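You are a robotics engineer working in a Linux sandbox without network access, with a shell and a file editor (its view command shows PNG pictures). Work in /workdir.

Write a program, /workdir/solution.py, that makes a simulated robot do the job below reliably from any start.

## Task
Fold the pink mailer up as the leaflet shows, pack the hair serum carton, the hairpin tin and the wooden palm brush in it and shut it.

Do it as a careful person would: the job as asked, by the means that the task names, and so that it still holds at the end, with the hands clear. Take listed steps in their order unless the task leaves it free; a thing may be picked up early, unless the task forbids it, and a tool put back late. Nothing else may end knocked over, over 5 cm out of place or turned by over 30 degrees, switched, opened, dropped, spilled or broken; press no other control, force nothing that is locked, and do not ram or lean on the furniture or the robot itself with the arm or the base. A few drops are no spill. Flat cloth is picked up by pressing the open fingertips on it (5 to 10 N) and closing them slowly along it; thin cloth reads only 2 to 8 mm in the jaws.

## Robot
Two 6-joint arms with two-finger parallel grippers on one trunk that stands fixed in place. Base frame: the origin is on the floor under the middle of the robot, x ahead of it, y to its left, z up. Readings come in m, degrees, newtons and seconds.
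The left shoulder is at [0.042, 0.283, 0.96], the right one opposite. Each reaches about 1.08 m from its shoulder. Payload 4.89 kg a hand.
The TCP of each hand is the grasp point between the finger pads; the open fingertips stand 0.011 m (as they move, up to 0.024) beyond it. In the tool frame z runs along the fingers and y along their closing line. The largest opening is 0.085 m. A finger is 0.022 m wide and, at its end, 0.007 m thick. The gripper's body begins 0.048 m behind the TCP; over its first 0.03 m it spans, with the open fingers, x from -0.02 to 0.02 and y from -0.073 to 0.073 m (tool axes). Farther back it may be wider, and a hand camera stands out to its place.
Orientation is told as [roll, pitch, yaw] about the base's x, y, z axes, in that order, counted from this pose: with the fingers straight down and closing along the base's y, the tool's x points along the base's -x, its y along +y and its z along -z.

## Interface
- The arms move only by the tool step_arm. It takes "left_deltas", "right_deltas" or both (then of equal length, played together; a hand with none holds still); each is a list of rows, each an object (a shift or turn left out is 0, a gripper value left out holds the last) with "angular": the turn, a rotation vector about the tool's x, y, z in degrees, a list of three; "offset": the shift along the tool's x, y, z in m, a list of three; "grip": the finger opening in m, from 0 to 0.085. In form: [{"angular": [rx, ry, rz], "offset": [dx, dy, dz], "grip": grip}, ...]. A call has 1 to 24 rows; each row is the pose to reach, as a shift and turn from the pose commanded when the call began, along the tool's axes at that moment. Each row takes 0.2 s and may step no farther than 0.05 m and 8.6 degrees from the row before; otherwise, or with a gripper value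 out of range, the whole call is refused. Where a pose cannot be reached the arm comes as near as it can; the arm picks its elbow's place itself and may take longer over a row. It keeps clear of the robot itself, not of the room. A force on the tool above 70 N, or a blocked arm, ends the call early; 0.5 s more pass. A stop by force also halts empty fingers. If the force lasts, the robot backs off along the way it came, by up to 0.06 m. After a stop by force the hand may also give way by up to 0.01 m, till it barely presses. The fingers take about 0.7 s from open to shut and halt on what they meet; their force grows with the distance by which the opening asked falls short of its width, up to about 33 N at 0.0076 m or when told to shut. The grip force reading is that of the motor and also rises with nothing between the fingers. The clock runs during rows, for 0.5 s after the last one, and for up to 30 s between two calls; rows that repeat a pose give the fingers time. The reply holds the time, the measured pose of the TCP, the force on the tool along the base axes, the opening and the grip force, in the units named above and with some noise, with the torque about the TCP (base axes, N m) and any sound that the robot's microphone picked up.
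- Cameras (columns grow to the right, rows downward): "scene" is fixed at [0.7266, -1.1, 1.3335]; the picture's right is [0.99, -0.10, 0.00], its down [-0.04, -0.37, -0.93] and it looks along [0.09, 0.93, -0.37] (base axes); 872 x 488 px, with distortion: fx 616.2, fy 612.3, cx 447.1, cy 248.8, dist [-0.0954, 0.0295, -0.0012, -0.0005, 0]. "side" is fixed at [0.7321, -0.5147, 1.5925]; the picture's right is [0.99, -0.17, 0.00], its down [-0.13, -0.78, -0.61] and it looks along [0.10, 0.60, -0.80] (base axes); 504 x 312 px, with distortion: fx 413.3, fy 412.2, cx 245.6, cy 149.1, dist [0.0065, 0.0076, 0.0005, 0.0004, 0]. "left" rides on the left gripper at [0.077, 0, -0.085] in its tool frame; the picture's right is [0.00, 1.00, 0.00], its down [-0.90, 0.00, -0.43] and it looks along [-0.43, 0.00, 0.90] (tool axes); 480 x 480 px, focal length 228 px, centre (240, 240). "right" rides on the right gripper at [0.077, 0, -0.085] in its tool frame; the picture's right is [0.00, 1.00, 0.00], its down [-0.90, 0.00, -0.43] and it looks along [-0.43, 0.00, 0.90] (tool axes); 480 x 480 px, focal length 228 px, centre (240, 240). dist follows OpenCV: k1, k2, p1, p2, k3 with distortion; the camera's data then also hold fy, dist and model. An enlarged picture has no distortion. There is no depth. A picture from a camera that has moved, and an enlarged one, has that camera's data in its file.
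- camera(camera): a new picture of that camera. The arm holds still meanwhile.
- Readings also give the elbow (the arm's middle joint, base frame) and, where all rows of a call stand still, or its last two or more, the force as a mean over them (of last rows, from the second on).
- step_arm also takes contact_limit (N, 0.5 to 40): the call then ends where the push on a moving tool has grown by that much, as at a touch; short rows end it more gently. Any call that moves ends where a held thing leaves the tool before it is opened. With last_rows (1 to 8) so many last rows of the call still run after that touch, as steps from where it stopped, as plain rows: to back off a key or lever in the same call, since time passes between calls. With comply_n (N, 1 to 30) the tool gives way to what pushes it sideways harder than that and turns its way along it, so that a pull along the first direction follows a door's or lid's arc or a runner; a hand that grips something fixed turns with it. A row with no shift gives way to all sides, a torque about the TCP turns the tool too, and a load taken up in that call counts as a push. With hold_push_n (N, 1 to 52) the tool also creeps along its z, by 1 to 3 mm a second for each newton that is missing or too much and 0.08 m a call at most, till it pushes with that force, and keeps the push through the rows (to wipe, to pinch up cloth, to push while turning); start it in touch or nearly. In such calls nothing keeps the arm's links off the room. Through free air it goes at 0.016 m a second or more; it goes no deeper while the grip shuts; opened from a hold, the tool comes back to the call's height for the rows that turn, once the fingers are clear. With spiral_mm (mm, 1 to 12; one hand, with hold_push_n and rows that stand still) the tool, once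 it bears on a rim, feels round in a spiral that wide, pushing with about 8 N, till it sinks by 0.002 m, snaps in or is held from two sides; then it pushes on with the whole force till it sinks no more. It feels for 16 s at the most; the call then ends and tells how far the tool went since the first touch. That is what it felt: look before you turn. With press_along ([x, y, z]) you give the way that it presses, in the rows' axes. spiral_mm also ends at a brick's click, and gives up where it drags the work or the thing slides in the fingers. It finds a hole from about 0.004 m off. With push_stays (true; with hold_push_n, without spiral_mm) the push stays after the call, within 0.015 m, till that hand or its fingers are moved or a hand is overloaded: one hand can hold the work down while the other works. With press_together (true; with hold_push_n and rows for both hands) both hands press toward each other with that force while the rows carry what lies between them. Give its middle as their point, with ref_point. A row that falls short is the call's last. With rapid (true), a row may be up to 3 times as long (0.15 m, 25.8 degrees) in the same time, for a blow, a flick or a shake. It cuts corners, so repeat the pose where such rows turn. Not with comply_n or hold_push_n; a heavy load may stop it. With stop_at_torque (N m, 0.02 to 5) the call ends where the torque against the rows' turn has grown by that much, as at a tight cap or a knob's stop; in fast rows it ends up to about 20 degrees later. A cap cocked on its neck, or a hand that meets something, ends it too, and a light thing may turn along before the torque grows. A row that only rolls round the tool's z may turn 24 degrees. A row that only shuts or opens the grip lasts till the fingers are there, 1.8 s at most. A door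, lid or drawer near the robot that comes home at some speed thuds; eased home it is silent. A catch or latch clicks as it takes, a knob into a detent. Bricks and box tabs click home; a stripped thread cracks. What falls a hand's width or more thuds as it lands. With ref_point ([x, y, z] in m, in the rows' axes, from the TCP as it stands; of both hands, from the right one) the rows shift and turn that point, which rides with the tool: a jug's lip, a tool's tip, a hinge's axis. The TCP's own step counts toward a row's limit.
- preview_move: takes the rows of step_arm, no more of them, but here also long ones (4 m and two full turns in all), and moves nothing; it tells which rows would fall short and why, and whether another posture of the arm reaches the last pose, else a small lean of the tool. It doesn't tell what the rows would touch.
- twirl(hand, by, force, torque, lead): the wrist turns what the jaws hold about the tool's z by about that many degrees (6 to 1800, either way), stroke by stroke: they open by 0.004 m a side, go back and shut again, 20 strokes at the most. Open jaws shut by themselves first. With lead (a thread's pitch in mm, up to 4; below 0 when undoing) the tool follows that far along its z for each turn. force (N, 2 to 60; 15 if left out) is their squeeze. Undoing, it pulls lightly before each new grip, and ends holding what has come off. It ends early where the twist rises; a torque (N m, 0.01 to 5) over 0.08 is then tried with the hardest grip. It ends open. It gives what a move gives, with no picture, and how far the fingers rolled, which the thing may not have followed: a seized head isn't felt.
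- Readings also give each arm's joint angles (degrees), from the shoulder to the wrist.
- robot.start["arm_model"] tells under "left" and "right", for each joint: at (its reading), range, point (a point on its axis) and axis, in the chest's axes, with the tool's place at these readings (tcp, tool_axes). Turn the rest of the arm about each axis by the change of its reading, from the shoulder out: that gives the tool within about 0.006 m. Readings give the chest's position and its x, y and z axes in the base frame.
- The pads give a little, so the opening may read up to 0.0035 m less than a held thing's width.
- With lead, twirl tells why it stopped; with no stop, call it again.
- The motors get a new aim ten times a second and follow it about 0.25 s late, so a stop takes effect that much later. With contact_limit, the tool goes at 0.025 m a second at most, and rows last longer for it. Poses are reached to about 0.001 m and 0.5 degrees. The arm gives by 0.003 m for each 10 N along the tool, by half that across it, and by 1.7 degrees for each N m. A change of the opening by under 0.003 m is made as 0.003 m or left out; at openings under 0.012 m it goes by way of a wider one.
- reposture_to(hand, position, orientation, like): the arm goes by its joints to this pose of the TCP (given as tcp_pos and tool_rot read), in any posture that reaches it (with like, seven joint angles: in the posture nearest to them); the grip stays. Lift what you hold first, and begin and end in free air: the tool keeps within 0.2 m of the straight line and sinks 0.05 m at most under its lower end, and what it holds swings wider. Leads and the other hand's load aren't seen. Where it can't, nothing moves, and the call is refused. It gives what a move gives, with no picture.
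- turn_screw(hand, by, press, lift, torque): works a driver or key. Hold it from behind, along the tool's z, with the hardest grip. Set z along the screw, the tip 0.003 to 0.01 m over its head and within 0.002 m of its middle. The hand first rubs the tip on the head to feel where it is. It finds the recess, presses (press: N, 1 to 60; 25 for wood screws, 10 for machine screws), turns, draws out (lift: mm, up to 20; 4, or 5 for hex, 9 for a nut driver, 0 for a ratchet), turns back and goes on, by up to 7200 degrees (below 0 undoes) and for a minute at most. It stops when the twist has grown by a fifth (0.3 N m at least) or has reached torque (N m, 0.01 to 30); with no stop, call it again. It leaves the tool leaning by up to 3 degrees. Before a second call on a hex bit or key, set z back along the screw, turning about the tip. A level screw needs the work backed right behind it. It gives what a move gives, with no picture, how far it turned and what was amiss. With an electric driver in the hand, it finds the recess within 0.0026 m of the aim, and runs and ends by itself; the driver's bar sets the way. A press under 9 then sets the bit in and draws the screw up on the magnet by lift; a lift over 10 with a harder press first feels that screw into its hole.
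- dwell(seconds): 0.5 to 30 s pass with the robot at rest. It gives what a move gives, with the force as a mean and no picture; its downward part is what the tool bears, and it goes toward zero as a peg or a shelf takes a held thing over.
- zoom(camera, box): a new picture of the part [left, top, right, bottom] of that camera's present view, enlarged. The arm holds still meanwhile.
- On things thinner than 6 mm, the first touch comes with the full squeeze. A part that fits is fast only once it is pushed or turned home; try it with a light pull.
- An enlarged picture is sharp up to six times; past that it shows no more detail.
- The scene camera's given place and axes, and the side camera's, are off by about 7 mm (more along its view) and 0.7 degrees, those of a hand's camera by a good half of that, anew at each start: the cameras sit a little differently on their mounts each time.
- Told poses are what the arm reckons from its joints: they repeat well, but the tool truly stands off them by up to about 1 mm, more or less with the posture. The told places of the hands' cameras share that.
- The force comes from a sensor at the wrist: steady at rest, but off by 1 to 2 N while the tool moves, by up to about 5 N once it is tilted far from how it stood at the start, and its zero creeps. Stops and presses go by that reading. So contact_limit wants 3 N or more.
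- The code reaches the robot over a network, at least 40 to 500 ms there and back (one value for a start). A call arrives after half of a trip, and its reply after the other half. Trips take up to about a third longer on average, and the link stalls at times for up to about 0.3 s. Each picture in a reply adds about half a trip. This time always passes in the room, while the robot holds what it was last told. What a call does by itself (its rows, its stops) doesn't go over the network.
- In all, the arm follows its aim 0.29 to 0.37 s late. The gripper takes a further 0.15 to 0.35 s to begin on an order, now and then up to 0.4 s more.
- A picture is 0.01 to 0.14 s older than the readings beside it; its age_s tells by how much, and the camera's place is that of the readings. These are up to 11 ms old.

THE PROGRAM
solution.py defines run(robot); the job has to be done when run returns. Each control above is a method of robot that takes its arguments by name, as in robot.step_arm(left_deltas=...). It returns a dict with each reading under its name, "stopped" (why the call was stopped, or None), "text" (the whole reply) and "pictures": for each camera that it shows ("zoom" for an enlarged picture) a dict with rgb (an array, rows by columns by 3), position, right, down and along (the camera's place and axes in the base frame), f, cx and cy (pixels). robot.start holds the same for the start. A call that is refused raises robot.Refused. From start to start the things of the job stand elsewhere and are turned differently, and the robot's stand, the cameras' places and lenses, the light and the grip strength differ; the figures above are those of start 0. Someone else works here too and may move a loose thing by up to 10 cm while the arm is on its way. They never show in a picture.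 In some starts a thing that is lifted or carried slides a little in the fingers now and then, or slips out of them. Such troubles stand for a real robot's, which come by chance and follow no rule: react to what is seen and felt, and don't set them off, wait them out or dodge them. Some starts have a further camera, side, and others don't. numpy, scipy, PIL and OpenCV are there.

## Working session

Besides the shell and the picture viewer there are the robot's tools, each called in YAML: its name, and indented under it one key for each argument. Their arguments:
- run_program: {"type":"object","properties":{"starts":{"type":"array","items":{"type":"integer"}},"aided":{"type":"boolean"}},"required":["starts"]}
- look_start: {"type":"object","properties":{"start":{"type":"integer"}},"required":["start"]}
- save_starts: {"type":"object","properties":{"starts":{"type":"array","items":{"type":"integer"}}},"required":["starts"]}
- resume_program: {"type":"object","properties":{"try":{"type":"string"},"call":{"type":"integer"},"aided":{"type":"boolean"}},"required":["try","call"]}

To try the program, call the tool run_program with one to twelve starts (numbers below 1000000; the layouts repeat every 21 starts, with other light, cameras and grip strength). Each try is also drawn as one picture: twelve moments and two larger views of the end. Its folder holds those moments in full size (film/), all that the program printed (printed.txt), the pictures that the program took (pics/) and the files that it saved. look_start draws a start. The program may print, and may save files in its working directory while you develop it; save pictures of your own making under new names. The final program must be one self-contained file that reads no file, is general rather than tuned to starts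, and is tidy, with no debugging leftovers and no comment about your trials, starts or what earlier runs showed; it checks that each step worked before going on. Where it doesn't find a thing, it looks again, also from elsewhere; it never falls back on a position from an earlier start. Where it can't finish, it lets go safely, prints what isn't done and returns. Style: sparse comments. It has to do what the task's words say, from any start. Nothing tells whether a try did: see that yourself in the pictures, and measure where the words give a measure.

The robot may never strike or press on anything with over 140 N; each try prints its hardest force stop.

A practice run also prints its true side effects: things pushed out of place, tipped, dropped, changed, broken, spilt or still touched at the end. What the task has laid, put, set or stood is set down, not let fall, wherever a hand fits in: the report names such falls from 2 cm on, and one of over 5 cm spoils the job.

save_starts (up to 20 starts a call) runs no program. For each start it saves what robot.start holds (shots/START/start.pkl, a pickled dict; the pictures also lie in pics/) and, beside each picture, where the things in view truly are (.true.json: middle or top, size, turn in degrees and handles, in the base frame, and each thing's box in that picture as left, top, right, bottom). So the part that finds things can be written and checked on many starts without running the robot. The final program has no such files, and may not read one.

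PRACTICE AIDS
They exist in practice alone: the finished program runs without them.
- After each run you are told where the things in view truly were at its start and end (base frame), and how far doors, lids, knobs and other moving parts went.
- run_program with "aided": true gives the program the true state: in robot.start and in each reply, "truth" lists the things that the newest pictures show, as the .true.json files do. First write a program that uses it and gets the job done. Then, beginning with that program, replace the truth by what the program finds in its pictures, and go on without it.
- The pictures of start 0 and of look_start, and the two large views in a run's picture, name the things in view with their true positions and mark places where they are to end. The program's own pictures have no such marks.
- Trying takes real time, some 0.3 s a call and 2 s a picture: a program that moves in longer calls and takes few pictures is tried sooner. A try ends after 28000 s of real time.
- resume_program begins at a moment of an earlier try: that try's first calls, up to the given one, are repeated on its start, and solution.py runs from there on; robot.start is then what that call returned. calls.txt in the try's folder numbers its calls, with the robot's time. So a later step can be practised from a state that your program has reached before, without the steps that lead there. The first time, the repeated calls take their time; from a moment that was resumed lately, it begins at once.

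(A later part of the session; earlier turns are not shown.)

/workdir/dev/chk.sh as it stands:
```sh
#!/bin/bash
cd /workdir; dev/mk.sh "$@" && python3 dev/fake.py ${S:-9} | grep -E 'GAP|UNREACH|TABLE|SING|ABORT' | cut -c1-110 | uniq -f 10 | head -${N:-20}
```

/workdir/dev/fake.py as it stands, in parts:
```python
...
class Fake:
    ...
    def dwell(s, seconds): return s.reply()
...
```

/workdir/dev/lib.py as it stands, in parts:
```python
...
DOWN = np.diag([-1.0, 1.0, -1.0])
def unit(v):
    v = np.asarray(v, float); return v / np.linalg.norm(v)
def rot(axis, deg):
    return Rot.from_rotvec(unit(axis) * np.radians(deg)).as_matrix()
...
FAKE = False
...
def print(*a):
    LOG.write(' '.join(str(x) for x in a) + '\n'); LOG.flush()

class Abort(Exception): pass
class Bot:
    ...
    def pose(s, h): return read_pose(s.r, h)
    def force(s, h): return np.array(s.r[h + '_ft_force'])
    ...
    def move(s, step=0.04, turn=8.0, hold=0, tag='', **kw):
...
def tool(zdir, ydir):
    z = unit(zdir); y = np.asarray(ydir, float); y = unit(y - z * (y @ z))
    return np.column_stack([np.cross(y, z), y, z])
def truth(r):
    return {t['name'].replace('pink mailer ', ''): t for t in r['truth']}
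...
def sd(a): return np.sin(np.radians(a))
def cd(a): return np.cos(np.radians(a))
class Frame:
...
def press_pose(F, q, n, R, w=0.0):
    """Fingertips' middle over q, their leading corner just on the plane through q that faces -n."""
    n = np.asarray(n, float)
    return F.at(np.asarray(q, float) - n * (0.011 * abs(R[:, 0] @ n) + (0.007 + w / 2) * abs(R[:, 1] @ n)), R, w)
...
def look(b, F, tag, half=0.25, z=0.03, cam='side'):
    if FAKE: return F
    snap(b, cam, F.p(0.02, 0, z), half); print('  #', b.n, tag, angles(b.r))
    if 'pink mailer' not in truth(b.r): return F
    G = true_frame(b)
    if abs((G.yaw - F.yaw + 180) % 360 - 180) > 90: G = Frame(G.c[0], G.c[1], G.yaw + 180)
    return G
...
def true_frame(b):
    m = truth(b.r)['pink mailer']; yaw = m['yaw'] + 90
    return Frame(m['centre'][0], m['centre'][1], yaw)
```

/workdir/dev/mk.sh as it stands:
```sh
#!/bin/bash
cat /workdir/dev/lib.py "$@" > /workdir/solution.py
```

View /tmp/a.png

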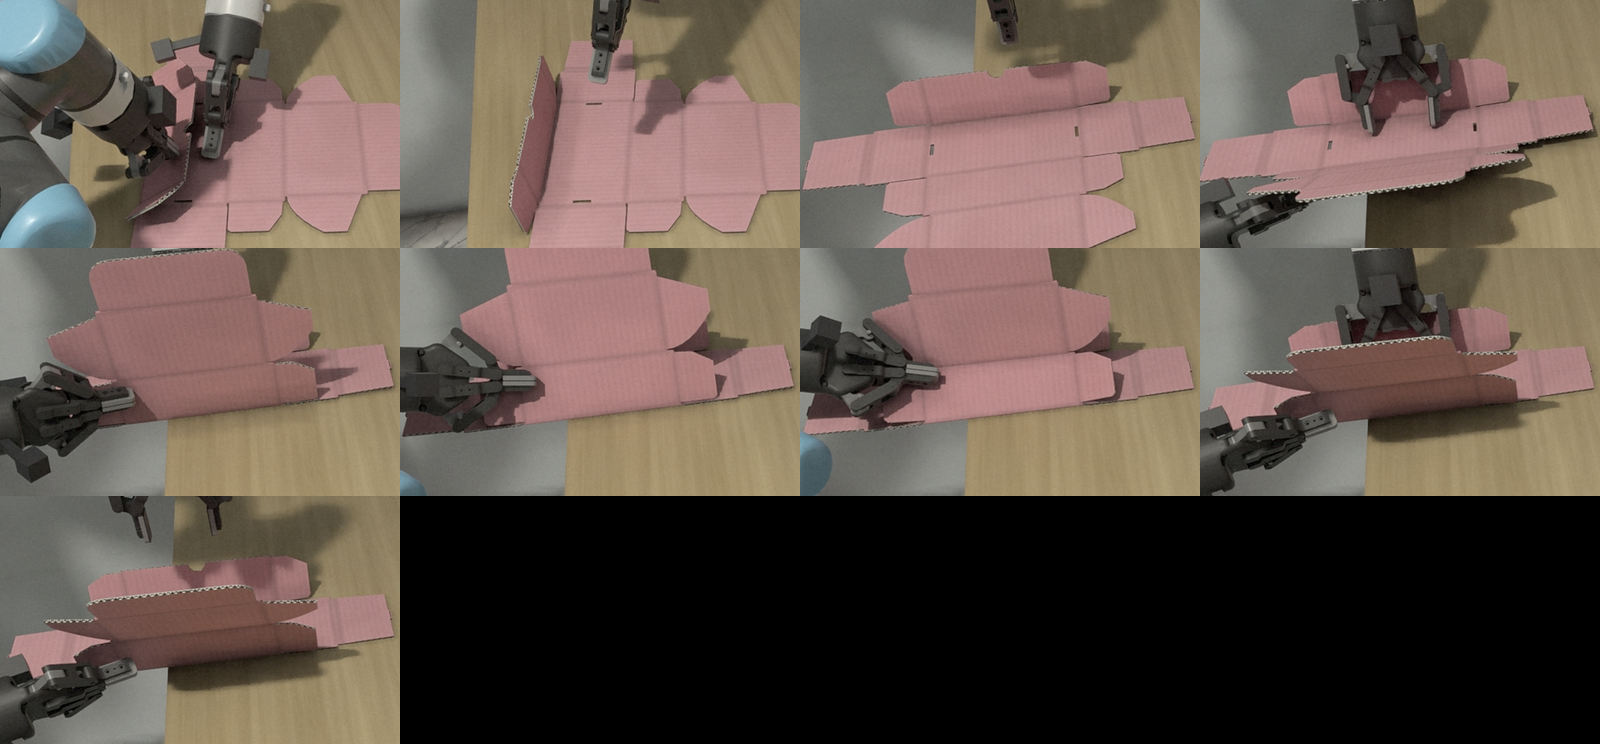

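```bash
cd /workdir && cat > dev/s1.py <<'E'

def lerp(x, xs, vs):
    return np.array([np.interp(x, xs, c) for c in np.array(vs, float).T])

def catch_edge(b, h, F, edge, out, R, w, L, force=12, top=55):
    edge = np.array(edge, float); out = np.array(out, float)
    at = lambda d, z: press_pose(F, edge + out * d + [0, 0, z], -out, R, w)
    b.move(**{h: [at(0.006, 0.05), at(0.006, 0.008)]}, tag='by edge')
    b.move(**{h: at(0.006, -0.002)}, step=0.004, hold=2, tag='table')
    z0 = b.pose(h)[0][2] - at(0, 0)[0][2] if not FAKE else 0
    b.move(**{h: at(0.003, z0 - 0.0002)}, hold=2)
    f0 = b.force(h); d = 0.003; f = 0
    while d > -0.014:
        d -= np.clip((force - f) / 3500, 0.001, 0.003); b.move(**{h: at(d, z0 - 0.0002)}, hold=2)
        f = (b.force(h) - f0) @ F.M @ out
        if f > force: break
    print(f'  edge z0={z0*1000:.1f} d={d*1000:.1f} f={f:.1f}')
    b.move(**{h: [at(d * np.interp(t, [20, top], [1, 0]) - L * (1 - cd(t)), z0 + 0.92 * L * sd(t)) for t in (4, 8, 12, 16, 20, 25, 30, 38, 46, top)]}, hold=1, step=0.01, tag='lift!')

def front_pose(F, th, r=0.05, v=-0.04):
    e = np.array([-cd(th), 0, sd(th)]); n = np.array([sd(th), 0, cd(th)])
    R = rot(X, np.interp(th, [90, 155], [0, 25])) @ rot(Y, np.interp(th, [90, 110], [-2, -15])) @ DOWN
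    return press_pose(F, np.array([-0.0515, v, 0.0015]) + r * e - 0.0015 * n, n, R)

def front_wall(b, F):
    hold = lambda z: press_pose(F, (0.028, -0.02, z), -Z, rot(X, -45) @ rot(Y, 12) @ DOWN)
    b.move(left=[hold(0.06), hold(0.008)], tag='holder')
    b.move(left=hold(-0.013), step=0.003, hold=2, tag='press')
    catch_edge(b, 'right', F, (-0.12, -0.04, 0), -X, rot(Y, 0.5) @ DOWN, 0.0, 0.0685)
    b.move(right=[front_pose(F, t) for t in range(90, 166, 5)], hold=2, step=0.01, tag='165!')
    look(b, F, 'at 165')
    if not FAKE and truth(b.r)['front wall']['now'] < 100: raise Abort('flat')
    b.r = b.robot.dwell(seconds=8)
    b.move(right=[front_pose(F, t) for t in range(160, 79, -10)], tag='back')
    p, R, _ = front_pose(F, 75)
    b.move(right=[(p + [-0.03, -0.03, 0.08], R), (np.array([0.5, -0.1, 0.92]), rot(Y, -45) @ DOWN)], tag='away')
    b.move(left=hold(0.12), step=0.02, tag='up')
    return look(b, F, 'front up')

SIDE = {'left': 1, 'right': -1}
OTHER = {'left': 'right', 'right': 'left'}

def pinch_pose(F, h, z=0.04, w=0.0, du=0.0):
    s = SIDE[h]
    return F.at((-0.0515 + du, 0.05 * s, z), rot(X, -25 * s) @ rot(Z, -90 * s) @ DOWN, 0.0)[:2] + (w,)

def pinch(b, h, F):
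    b.move(**{h: [pinch_pose(F, h, 0.11, 0.05, -0.006), pinch_pose(F, h, 0.04, 0.05, -0.006)]}, tag='astride')
    b.move(**{h: pinch_pose(F, h)}, hold=4, tag='pinch')

def unpinch(b, h, F):
    b.move(**{h: pinch_pose(F, h, 0.04, 0.05)}, hold=3, tag='open')
    b.move(**{h: pinch_pose(F, h, 0.14, 0.05)}, tag='up')

def carry(b, h, goals):
    b.move(**{h: [pinch_pose(G, h, 0.041) for G in goals] + [pinch_pose(goals[-1], h)]}, step=0.015, turn=5, hold=1, tag='carry')

def back_pose(F, th):
    e = np.array([cd(th), 0, sd(th)]); n = np.array([-sd(th), 0, cd(th)])
    ks = [0, 45, 90, 135]
    z = unit(lerp(th, ks, [(-0.15, 1, 0), (-0.32, 1, 0.1), (-0.35, 1, -0.15), (-0.45, 0.5, -1)]))
    x = lerp(th, ks, [(0, 0, -1), (0.7, 0, -0.7), (1, 0, 0), (1, 0, 0)])
    r, v = lerp(th, ks, [(0.056, -0.074), (0.056, -0.074), (0.05, -0.074), (0.045, -0.06)])
    return press_pose(F, np.array([0.0515, v, 0.0015]) + r * e - 0.0015 * n, n, tool(z, np.cross(z, x)))

def back_wall(b, F):
    hold = lambda z, lean: F.at((-0.03, 0, z), rot(Y, -lean) @ DOWN, 0.05, (0.011, 0, 0))
    b.move(left=[F.at((-0.01, 0, 0.14), DOWN, 0.05), hold(0.008, 0), hold(0.008, 20)], tag='holder')
    b.move(left=hold(-0.011, 20), step=0.003, hold=2, tag='press!')
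    p, R, _ = back_pose(F, 0)
    b.move(right=[(p + [-0.09, 0, 0.06], R), (p + [-0.08, 0, -0.02], R), (p + [0, 0, -0.02], R), (p, R)], step=0.03, tag='under')
    b.move(right=[back_pose(F, t) for t in range(5, 166, 5)], hold=2, tag='fold!')
    look(b, F, 'at 165')
    b.r = b.robot.dwell(seconds=8)
    b.move(right=[back_pose(F, t) for t in range(160, 69, -10)], tag='back')
    p, R, _ = back_pose(F, 70)
    b.move(right=[(p + [-0.1, -0.03, 0.0], R), (np.array([0.5, -0.15, 0.95]), DOWN)], tag='away')
    b.move(left=[hold(0.01, 20), hold(0.01, 5), hold(0.14, 5)], step=0.02, tag='up')
    return look(b, F, 'free')

def ear_pose(F, s, end, a, wall=88, r=0.034, hz=0.035):
    """end: -1 front, +1 back; a: the ear's fold."""
    up = np.array([end * cd(wall), 0, sd(wall)]); inw = np.array([-end * sd(wall), 0, cd(wall)])
    e = s * Y * cd(a) + inw * sd(a); n = -s * Y * sd(a) + inw * cd(a)
    R = rot(X, -55 * s) @ rot(Z, 90 * s) @ DOWN
    return press_pose(F, np.array([end * 0.0515, s * 0.095, 0.0015]) + hz * up + r * e - 0.0015 * n, n, R)

def ears(b, h, F):
    s = SIDE[h]; out = F.M[:, 1] * s
    for end in (-1, 1):
        p, R, _ = ear_pose(F, s, end, -40)
        b.move(**{h: [(p + 0.06 * out + [0, 0, 0.04], R, 0.0), (p, R)]}, tag='by ear')
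        b.move(**{h: [ear_pose(F, s, end, a) for a in range(-30, 141, 10)]}, hold=2, tag='ear!')
        look(b, F, 'ear', 0.2)
        p, R, _ = ear_pose(F, s, end, 90)
        b.move(**{h: [(p, R), (p + 0.09 * out + [0, 0, 0.03], R)]}, step=0.02, tag='out')
    return look(b, F, 'ears', 0.2)

def strip(b, h, F):
    s = SIDE[h]; u = -0.022
    R1 = rot(X, 0.5 * s) @ rot(Z, -90 * s) @ DOWN
    b.move(**{h: F.at((u, 0.26 * s, 0.1), R1)}, tag='turn')
    catch_edge(b, h, F, (u, 0.24 * s, 0), s * Y, R1, 0.0, 0.0695, force=8)
    def on_inner(t1, fold, R, r=0.047, u=u):
        apex = np.array([0.098 + 0.069 * cd(t1), 0.0015 + 0.069 * sd(t1)])
        apex += 0.007 * np.array([cd(t1 + fold / 2), sd(t1 + fold / 2)]); f = t1 + fold
        n = np.array([0, -s * sd(f), cd(f)])
        return press_pose(F, np.array([u, s * (apex[0] + r * cd(f)), apex[1] + r * sd(f)]) - 0.0015 * n, n, R)
    b.move(**{h: [on_inner(0, 90, R1), on_inner(10, 95, R1)] + [on_inner(t, 90, R1) for t in range(20, 81, 10)] + [on_inner(90, 80, R1)]}, step=0.008, hold=1, tag='over!')
    look(b, F, 'over', 0.2)
    R2 = DOWN; w = 0.06
    b.move(**{h: on_inner(90, 80, R2, u=-0.005)}, step=0.01, tag='roll')
    jaw = lambda vB, z, w: F.at((-0.005, s * (vB - w / 2), z), R2, w)
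    b.move(**{h: [jaw(0.048 + k, 0.081, k) for k in (0.02, 0.04, 0.06)]}, hold=2, tag='spread')
    look(b, F, 'spread', 0.2)
    b.move(**{h: jaw(0.108, 0.035, w)}, step=0.006, hold=1, tag='down!')
    look(b, F, 'down', 0.2)
    b.move(**{h: [jaw(0.1, 0.035, k) for k in (0.05, 0.04, 0.03, 0.022, 0.015)]}, step=0.003, hold=2, tag='fold!')
    look(b, F, 'fold', 0.2)
    b.move(**{h: jaw(0.0995, 0.035, 0.01)[:2] + (0.0,)}, hold=5, tag='squeeze!')
    look(b, F, f'squeezed {b.r[h+"_grip_width"]}', 0.2)
    b.move(**{h: jaw(0.0945 + 0.02, 0.035, 0.04)}, hold=4, tag='open')
    b.move(**{h: jaw(0.0945 + 0.02, 0.15, 0.04)}, step=0.02, tag='up')
    return look(b, F, 'side', 0.2)
E
cat > dev/m1.py <<'E'

def main(b):
    F = front_wall(b, true_frame(b))
    G = Frame(0.675, 0.28, -90)
    pinch(b, 'left', F); carry(b, 'left', [Frame(0.72, 0.28, F.yaw), Frame(0.70, 0.28, -45), G]); unpinch(b, 'left', G)
    F = look(b, G, 'turned')
    if abs((F.yaw + 270) % 360 - 180) > 5: raise Abort('yaw')
    F = back_wall(b, F)
    G = Frame(0.70, 0.21, 0)
    pinch(b, 'left', F); carry(b, 'left', [Frame(0.70, 0.28, -45), Frame(0.70, 0.26, 0), G])
    F = look(b, G, 'turned')
    ears(b, 'right', F)
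    strip(b, 'right', F)
E
dev/chk.sh dev/s1.py dev/m1.py
```

```text
[19] carry |l F=[0 0 0] q=[  -5   49   68   92   88 -175]  UNREACH 3  
[20] carry |l F=[0 0 0] e=0,8d q=[  -3   50   65   91   91 -175]  UNREACH 42  
[22] up |l F=[0 0 0] e=0,8d q=[  -3   45   60   79   91 -175]  UNREACH 42  
[23] holder |l F=[0 0 0] q=[ -10   36  104  136   70 -100]  UNREACH 5  
[31] astride |l F=[0 0 0] e=0,8d q=[  -4   50   66   91   92 -175]  UNREACH 44  
[32] pinch |l F=[0 0 0] e=0,8d q=[  -3   50   65   91   91 -175]  UNREACH 42  
[33] carry |l F=[0 0 0] q=[ -9  31 108 135  65 -99]  UNREACH 23  
```

```bash
cd /workdir && ls && ls dev runs | head -80 && cat dev/lib.py
```

```text
dev
pics
runs
shots
solution.py
start0
dev:
chk.sh
e1.py
e2.py
e3.py
e4.py
e5.py
e6.py
e7.py
e8.py
fake.py
kin.py
last.sh
lib.py
m1.py
mk.sh
mont.py
rect.py
s1.py

runs:
003_start9
004_start9
005_start9
006_start9
007_start9
008_start9
009_start9
010_start9
011_start9
012_start9
013_start9
014_start9
015_start9
016_start9
017_start9
018_start9
019_start9
import numpy as np, cv2, pickle
from scipy.spatial.transform import Rotation as Rot, Slerp

DOWN = np.diag([-1.0, 1.0, -1.0])
def unit(v):
    v = np.asarray(v, float); return v / np.linalg.norm(v)
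def rot(axis, deg):
    return Rot.from_rotvec(unit(axis) * np.radians(deg)).as_matrix()
X, Y, Z = np.eye(3)
def read_pose(r, h):
    return np.array(r[h + '_tcp_pos'], float), Rot.from_euler('xyz', r[h + '_tool_rot'], degrees=True).as_matrix() @ DOWN
def rpy(R):
    return Rot.from_matrix(R @ DOWN.T).as_euler('xyz', degrees=True)
def angle(A, B):
    return np.degrees(Rot.from_matrix(A.T @ B).magnitude())

FAKE = False
LOG = open('log.txt', 'w')
def print(*a):
    LOG.write(' '.join(str(x) for x in a) + '\n'); LOG.flush()

class Abort(Exception): pass
class Bot:
    def __init__(s, robot):
        s.robot = robot; s.r = robot.start
        s.cmd = {h: read_pose(s.r, h) for h in ('left', 'right')}
        s.grip = {h: min(0.085, s.r[h + '_grip_width']) for h in ('left', 'right')}
        s.n = 0; s.show = False; s.joints = False; s.verbose = False; s.carrying = False
    def pose(s, h): return read_pose(s.r, h)
    def force(s, h): return np.array(s.r[h + '_ft_force'])
    def sync(s, h): s.cmd[h] = s.pose(h)
    def move(s, step=0.04, turn=8.0, hold=0, tag='', **kw):
        paths = {h: kw.pop(h) for h in ('left', 'right') if h in kw}
        paths = {h: (p if isinstance(p, list) else [p]) for h, p in paths.items()}
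        n = max(len(p) for p in paths.values())
        rows = {h: [] for h in paths}
        cur = {h: s.cmd[h] for h in paths}
        for i in range(n):
            k = 1; tg = {}
            for h, p in paths.items():
                w = p[min(i, len(p) - 1)]; tg[h] = w
                k = max(k, int(np.ceil(np.linalg.norm(w[0] - cur[h][0]) / step - 1e-6)), int(np.ceil(angle(cur[h][1], w[1]) / turn - 1e-6)))
            for h in paths:
                w = tg[h]; dv = Rot.from_matrix(cur[h][1].T @ w[1]).as_rotvec()
                for j in range(1, k + 1):
                    rows[h].append((cur[h][0] + (w[0] - cur[h][0]) * j / k, cur[h][1] @ Rot.from_rotvec(dv * j / k).as_matrix(), w[2] if len(w) > 2 else None))
                cur[h] = (np.array(w[0], float), w[1])
        for h in rows: rows[h] += [rows[h][-1]] * hold
        N = len(next(iter(rows.values())))
        for a in range(0, N, 24):
            args = {}
            for h in rows:
                p0, R0 = s.cmd[h]; out = []
                for p, R, g in rows[h][a:a + 24]:
                    d = {'offset': (R0.T @ (p - p0)).tolist(), 'angular': Rot.from_matrix(R0.T @ R).as_rotvec(degrees=True).tolist()}
                    if g is not None: d['grip'] = float(g); s.grip[h] = g
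                    out.append(d)
                args[h + '_deltas'] = out
            s.r = s.robot.step_arm(**args, **kw); s.n += 1
            for h in rows: s.cmd[h] = rows[h][a:a + 24][-1][:2]
            s.log(tag, rows.keys())
            if 'out of reach' in s.r['text']: raise Abort(tag)
            if s.r['stopped']:
                for h in rows: s.sync(h)
                if 'held thing left' in s.r['stopped'] and not s.carrying:
                    k = a + int(s.r['stopped'].split('row ')[1].split()[0]) - 1
                    return s.move(step, turn, 0, tag, **{h: [w if w[2] is not None else w[:2] for w in rows[h][k:]] for h in rows}, **kw)
                if 'contact_limit' not in kw: raise Abort(tag)
                return s.r
        return s.r
    def log(s, tag, hands=('left', 'right')):
        t = f'[{s.n}] {tag}'
        for h in hands:
            p, R = s.pose(h)
            e = np.linalg.norm(p - s.cmd[h][0]) * 1000; da = angle(R, s.cmd[h][1])
            t += f" |{h[0]} F={np.round(s.force(h)).astype(int)}" + (f" e={e:.0f},{da:.0f}d" if e > 2 or da > 1.5 else '')
            if FAKE or s.joints: t += f" q={np.delete(np.round(s.r[h+'_joint angles']).astype(int), 2)}"
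        extra = [l for l in s.r['text'].split('\n') if not l.startswith(('left_', 'right_', 'time_s', 'chest', 'left joints', 'right joints', 'stopped in'))]
        if FAKE or s.verbose or s.r['stopped'] or extra or tag.endswith('!'): print(t, (s.r['stopped'] or '')[:90], ' ; '.join(extra), angles(s.r) if s.r.get('truth') and s.show else '')

def tool(zdir, ydir):
    z = unit(zdir); y = np.asarray(ydir, float); y = unit(y - z * (y @ z))
    return np.column_stack([np.cross(y, z), y, z])
def truth(r):
    return {t['name'].replace('pink mailer ', ''): t for t in r['truth']}
def angles(r):
    T = truth(r)
    s = ' '.join(f"{''.join(w[0] for w in n.split())}={t['now']:.0f}" for n, t in sorted(T.items()) if 'now' in t)
    if 'pink mailer' in T: s += f" M={T['pink mailer']['centre']} {T['pink mailer']['yaw']+90} tilt {T['pink mailer']['tilt']}"
    return s

def reach(w):
    return 0.0237 + np.sqrt(0.057 ** 2 - (w / 2 - 0.0065) ** 2) - np.sqrt(0.057 ** 2 - 0.0065 ** 2)
def sd(a): return np.sin(np.radians(a))
def cd(a): return np.cos(np.radians(a))
class Frame:
    def __init__(s, x, y, yaw):
        s.c = np.array([x, y, 0.74]); s.yaw = yaw; s.M = rot(Z, yaw)
    def p(s, *q): return s.c + s.M @ np.array(q[0] if len(q) == 1 else q, float)
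    def at(s, q, R, w=0.0, off=(0, 0, 0)):
        """Pose that puts the point off (tool axes, from the fingertips' middle) at q; q and R in this frame."""
        R = s.M @ R
        return (s.p(q) - R @ (np.array(off, float) + [0, 0, reach(w)]), R, w)
def press_pose(F, q, n, R, w=0.0):
    """Fingertips' middle over q, their leading corner just on the plane through q that faces -n."""
    n = np.asarray(n, float)
    return F.at(np.asarray(q, float) - n * (0.011 * abs(R[:, 0] @ n) + (0.007 + w / 2) * abs(R[:, 1] @ n)), R, w)
def run(robot):
    b = Bot(robot)
    try: main(b)
    except Abort as e: print('ABORT', e)
def look(b, F, tag, half=0.25, z=0.03, cam='side'):
    if FAKE: return F
    snap(b, cam, F.p(0.02, 0, z), half); print('  #', b.n, tag, angles(b.r))
    if 'pink mailer' not in truth(b.r): return F
    G = true_frame(b)
    if abs((G.yaw - F.yaw + 180) % 360 - 180) > 90: G = Frame(G.c[0], G.c[1], G.yaw + 180)
    return G
def snap(b, cam, P, half):
    """Zoom of a fixed camera on the point P."""
    c = b.robot.start['pictures'][cam] if 'pictures' in b.robot.start and cam in b.robot.start['pictures'] else CAMS[cam]
    q = np.array([c['right'], c['down'], c['along']]) @ (P - np.array(c['position']))
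    u, v, r = c['cx'] + c['f'] * q[0] / q[2], c['cy'] + c['f'] * q[1] / q[2], c['f'] * half / q[2]
    H, W = c['rgb'].shape[:2]; k = H / W
    box = [int(max(0, u - r)), int(max(0, v - r * k)), int(min(W, u + r)), int(min(H, v + r * k))]
    b.r = b.robot.zoom(camera=cam, box=box); b.n += 1
    return b.r
def true_frame(b):
    m = truth(b.r)['pink mailer']; yaw = m['yaw'] + 90
    return Frame(m['centre'][0], m['centre'][1], yaw)
```

```bash
cd /workdir && cat dev/s1.py && echo ------- && cat dev/m1.py && echo ------ && cat dev/chk.sh dev/mk.sh dev/last.sh
```

```text
def lerp(x, xs, vs):
    return np.array([np.interp(x, xs, c) for c in np.array(vs, float).T])

def catch_edge(b, h, F, edge, out, R, w, L, force=12, top=55):
    edge = np.array(edge, float); out = np.array(out, float)
    at = lambda d, z: press_pose(F, edge + out * d + [0, 0, z], -out, R, w)
    b.move(**{h: [at(0.006, 0.05), at(0.006, 0.008)]}, tag='by edge')
    b.move(**{h: at(0.006, -0.002)}, step=0.004, hold=2, tag='table')
    z0 = b.pose(h)[0][2] - at(0, 0)[0][2] if not FAKE else 0
    b.move(**{h: at(0.003, z0 - 0.0002)}, hold=2)
    f0 = b.force(h); d = 0.003; f = 0
    while d > -0.014:
        d -= np.clip((force - f) / 3500, 0.001, 0.003); b.move(**{h: at(d, z0 - 0.0002)}, hold=2)
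        f = (b.force(h) - f0) @ F.M @ out
        if f > force: break
    print(f'  edge z0={z0*1000:.1f} d={d*1000:.1f} f={f:.1f}')
    b.move(**{h: [at(d * np.interp(t, [20, top], [1, 0]) - L * (1 - cd(t)), z0 + 0.92 * L * sd(t)) for t in (4, 8, 12, 16, 20, 25, 30, 38, 46, top)]}, hold=1, step=0.01, tag='lift!')

def front_pose(F, th, r=0.05, v=-0.04):
    e = np.array([-cd(th), 0, sd(th)]); n = np.array([sd(th), 0, cd(th)])
    R = rot(X, np.interp(th, [90, 155], [0, 25])) @ rot(Y, np.interp(th, [90, 110], [-2, -15])) @ DOWN
    return press_pose(F, np.array([-0.0515, v, 0.0015]) + r * e - 0.0015 * n, n, R)

def front_wall(b, F):
    hold = lambda z: press_pose(F, (0.028, -0.02, z), -Z, rot(X, -45) @ rot(Y, 12) @ DOWN)
    b.move(left=[hold(0.06), hold(0.008)], tag='holder')
    b.move(left=hold(-0.013), step=0.003, hold=2, tag='press')
    catch_edge(b, 'right', F, (-0.12, -0.04, 0), -X, rot(Y, 0.5) @ DOWN, 0.0, 0.0685)
    b.move(right=[front_pose(F, t) for t in range(90, 166, 5)], hold=2, step=0.01, tag='165!')
    look(b, F, 'at 165')
    if not FAKE and truth(b.r)['front wall']['now'] < 100: raise Abort('flat')
    b.r = b.robot.dwell(seconds=8)
    b.move(right=[front_pose(F, t) for t in range(160, 79, -10)], tag='back')
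    p, R, _ = front_pose(F, 75)
    b.move(right=[(p + [-0.03, -0.03, 0.08], R), (np.array([0.5, -0.1, 0.92]), rot(Y, -45) @ DOWN)], tag='away')
    b.move(left=hold(0.12), step=0.02, tag='up')
    return look(b, F, 'front up')

SIDE = {'left': 1, 'right': -1}
OTHER = {'left': 'right', 'right': 'left'}

def pinch_pose(F, h, z=0.04, w=0.0, du=0.0):
    s = SIDE[h]
    return F.at((-0.0515 + du, 0.05 * s, z), rot(X, -25 * s) @ rot(Z, -90 * s) @ DOWN, 0.0)[:2] + (w,)

def pinch(b, h, F):
    b.move(**{h: [pinch_pose(F, h, 0.11, 0.05, -0.006), pinch_pose(F, h, 0.04, 0.05, -0.006)]}, tag='astride')
    b.move(**{h: pinch_pose(F, h)}, hold=4, tag='pinch')

def unpinch(b, h, F):
    b.move(**{h: pinch_pose(F, h, 0.04, 0.05)}, hold=3, tag='open')
    b.move(**{h: pinch_pose(F, h, 0.14, 0.05)}, tag='up')

def carry(b, h, goals):
    b.move(**{h: [pinch_pose(G, h, 0.041) for G in goals] + [pinch_pose(goals[-1], h)]}, step=0.015, turn=5, hold=1, tag='carry')

def back_pose(F, th):
    e = np.array([cd(th), 0, sd(th)]); n = np.array([-sd(th), 0, cd(th)])
    ks = [0, 45, 90, 135]
    z = unit(lerp(th, ks, [(-0.15, 1, 0), (-0.32, 1, 0.1), (-0.35, 1, -0.15), (-0.45, 0.5, -1)]))
    x = lerp(th, ks, [(0, 0, -1), (0.7, 0, -0.7), (1, 0, 0), (1, 0, 0)])
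    r, v = lerp(th, ks, [(0.056, -0.074), (0.056, -0.074), (0.05, -0.074), (0.045, -0.06)])
    return press_pose(F, np.array([0.0515, v, 0.0015]) + r * e - 0.0015 * n, n, tool(z, np.cross(z, x)))

def back_wall(b, F):
    hold = lambda z, lean: F.at((-0.03, 0, z), rot(Y, -lean) @ DOWN, 0.05, (0.011, 0, 0))
    b.move(left=[F.at((-0.01, 0, 0.14), DOWN, 0.05), hold(0.008, 0), hold(0.008, 20)], tag='holder')
    b.move(left=hold(-0.011, 20), step=0.003, hold=2, tag='press!')
    p, R, _ = back_pose(F, 0)
    b.move(right=[(p + [-0.09, 0, 0.06], R), (p + [-0.08, 0, -0.02], R), (p + [0, 0, -0.02], R), (p, R)], step=0.03, tag='under')
    b.move(right=[back_pose(F, t) for t in range(5, 166, 5)], hold=2, tag='fold!')
    look(b, F, 'at 165')
    b.r = b.robot.dwell(seconds=8)
    b.move(right=[back_pose(F, t) for t in range(160, 69, -10)], tag='back')
    p, R, _ = back_pose(F, 70)
    b.move(right=[(p + [-0.1, -0.03, 0.0], R), (np.array([0.5, -0.15, 0.95]), DOWN)], tag='away')
    b.move(left=[hold(0.01, 20), hold(0.01, 5), hold(0.14, 5)], step=0.02, tag='up')
    return look(b, F, 'free')

def ear_pose(F, s, end, a, wall=88, r=0.034, hz=0.035):
    """end: -1 front, +1 back; a: the ear's fold."""
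    up = np.array([end * cd(wall), 0, sd(wall)]); inw = np.array([-end * sd(wall), 0, cd(wall)])
    e = s * Y * cd(a) + inw * sd(a); n = -s * Y * sd(a) + inw * cd(a)
    R = rot(X, -55 * s) @ rot(Z, 90 * s) @ DOWN
    return press_pose(F, np.array([end * 0.0515, s * 0.095, 0.0015]) + hz * up + r * e - 0.0015 * n, n, R)

def ears(b, h, F):
    s = SIDE[h]; out = F.M[:, 1] * s
    for end in (-1, 1):
        p, R, _ = ear_pose(F, s, end, -40)
        b.move(**{h: [(p + 0.06 * out + [0, 0, 0.04], R, 0.0), (p, R)]}, tag='by ear')
        b.move(**{h: [ear_pose(F, s, end, a) for a in range(-30, 141, 10)]}, hold=2, tag='ear!')
        look(b, F, 'ear', 0.2)
        p, R, _ = ear_pose(F, s, end, 90)
        b.move(**{h: [(p, R), (p + 0.09 * out + [0, 0, 0.03], R)]}, step=0.02, tag='out')
    return look(b, F, 'ears', 0.2)

def strip(b, h, F):
    s = SIDE[h]; u = -0.022
    R1 = rot(X, 0.5 * s) @ rot(Z, -90 * s) @ DOWN
    b.move(**{h: F.at((u, 0.26 * s, 0.1), R1)}, tag='turn')
    catch_edge(b, h, F, (u, 0.24 * s, 0), s * Y, R1, 0.0, 0.0695, force=8)
    def on_inner(t1, fold, R, r=0.047, u=u):
        apex = np.array([0.098 + 0.069 * cd(t1), 0.0015 + 0.069 * sd(t1)])
        apex += 0.007 * np.array([cd(t1 + fold / 2), sd(t1 + fold / 2)]); f = t1 + fold
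        n = np.array([0, -s * sd(f), cd(f)])
        return press_pose(F, np.array([u, s * (apex[0] + r * cd(f)), apex[1] + r * sd(f)]) - 0.0015 * n, n, R)
    b.move(**{h: [on_inner(0, 90, R1), on_inner(10, 95, R1)] + [on_inner(t, 90, R1) for t in range(20, 81, 10)] + [on_inner(90, 80, R1)]}, step=0.008, hold=1, tag='over!')
    look(b, F, 'over', 0.2)
    R2 = DOWN; w = 0.06
    b.move(**{h: on_inner(90, 80, R2, u=-0.005)}, step=0.01, tag='roll')
    jaw = lambda vB, z, w: F.at((-0.005, s * (vB - w / 2), z), R2, w)
    b.move(**{h: [jaw(0.048 + k, 0.081, k) for k in (0.02, 0.04, 0.06)]}, hold=2, tag='spread')
    look(b, F, 'spread', 0.2)
    b.move(**{h: jaw(0.108, 0.035, w)}, step=0.006, hold=1, tag='down!')
    look(b, F, 'down', 0.2)
    b.move(**{h: [jaw(0.1, 0.035, k) for k in (0.05, 0.04, 0.03, 0.022, 0.015)]}, step=0.003, hold=2, tag='fold!')
    look(b, F, 'fold', 0.2)
    b.move(**{h: jaw(0.0995, 0.035, 0.01)[:2] + (0.0,)}, hold=5, tag='squeeze!')
    look(b, F, f'squeezed {b.r[h+"_grip_width"]}', 0.2)
    b.move(**{h: jaw(0.0945 + 0.02, 0.035, 0.04)}, hold=4, tag='open')
    b.move(**{h: jaw(0.0945 + 0.02, 0.15, 0.04)}, step=0.02, tag='up')
    return look(b, F, 'side', 0.2)
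-------

def main(b):
    F = front_wall(b, true_frame(b))
    G = Frame(0.675, 0.28, -90)
    pinch(b, 'left', F); carry(b, 'left', [Frame(0.72, 0.28, F.yaw), Frame(0.70, 0.28, -45), G]); unpinch(b, 'left', G)
    F = look(b, G, 'turned')
    if abs((F.yaw + 270) % 360 - 180) > 5: raise Abort('yaw')
    F = back_wall(b, F)
    G = Frame(0.70, 0.21, 0)
    pinch(b, 'left', F); carry(b, 'left', [Frame(0.70, 0.28, -45), Frame(0.70, 0.26, 0), G])
    F = look(b, G, 'turned')
    ears(b, 'right', F)
    strip(b, 'right', F)
------
#!/bin/bash
cd /workdir; dev/mk.sh "$@" && python3 dev/fake.py ${S:-9} | grep -E 'GAP|UNREACH|TABLE|SING|ABORT' | cut -c1-110 | uniq -f 10 | head -${N:-20}
#!/bin/bash
cat /workdir/dev/lib.py "$@" > /workdir/solution.py
#!/bin/bash
d=$(ls -d /workdir/runs/* | tail -1); echo $d; cat $d/printed.txt | tail -20;  cat $(find $d -name log.txt) | cut -c1-${1:-260}
```

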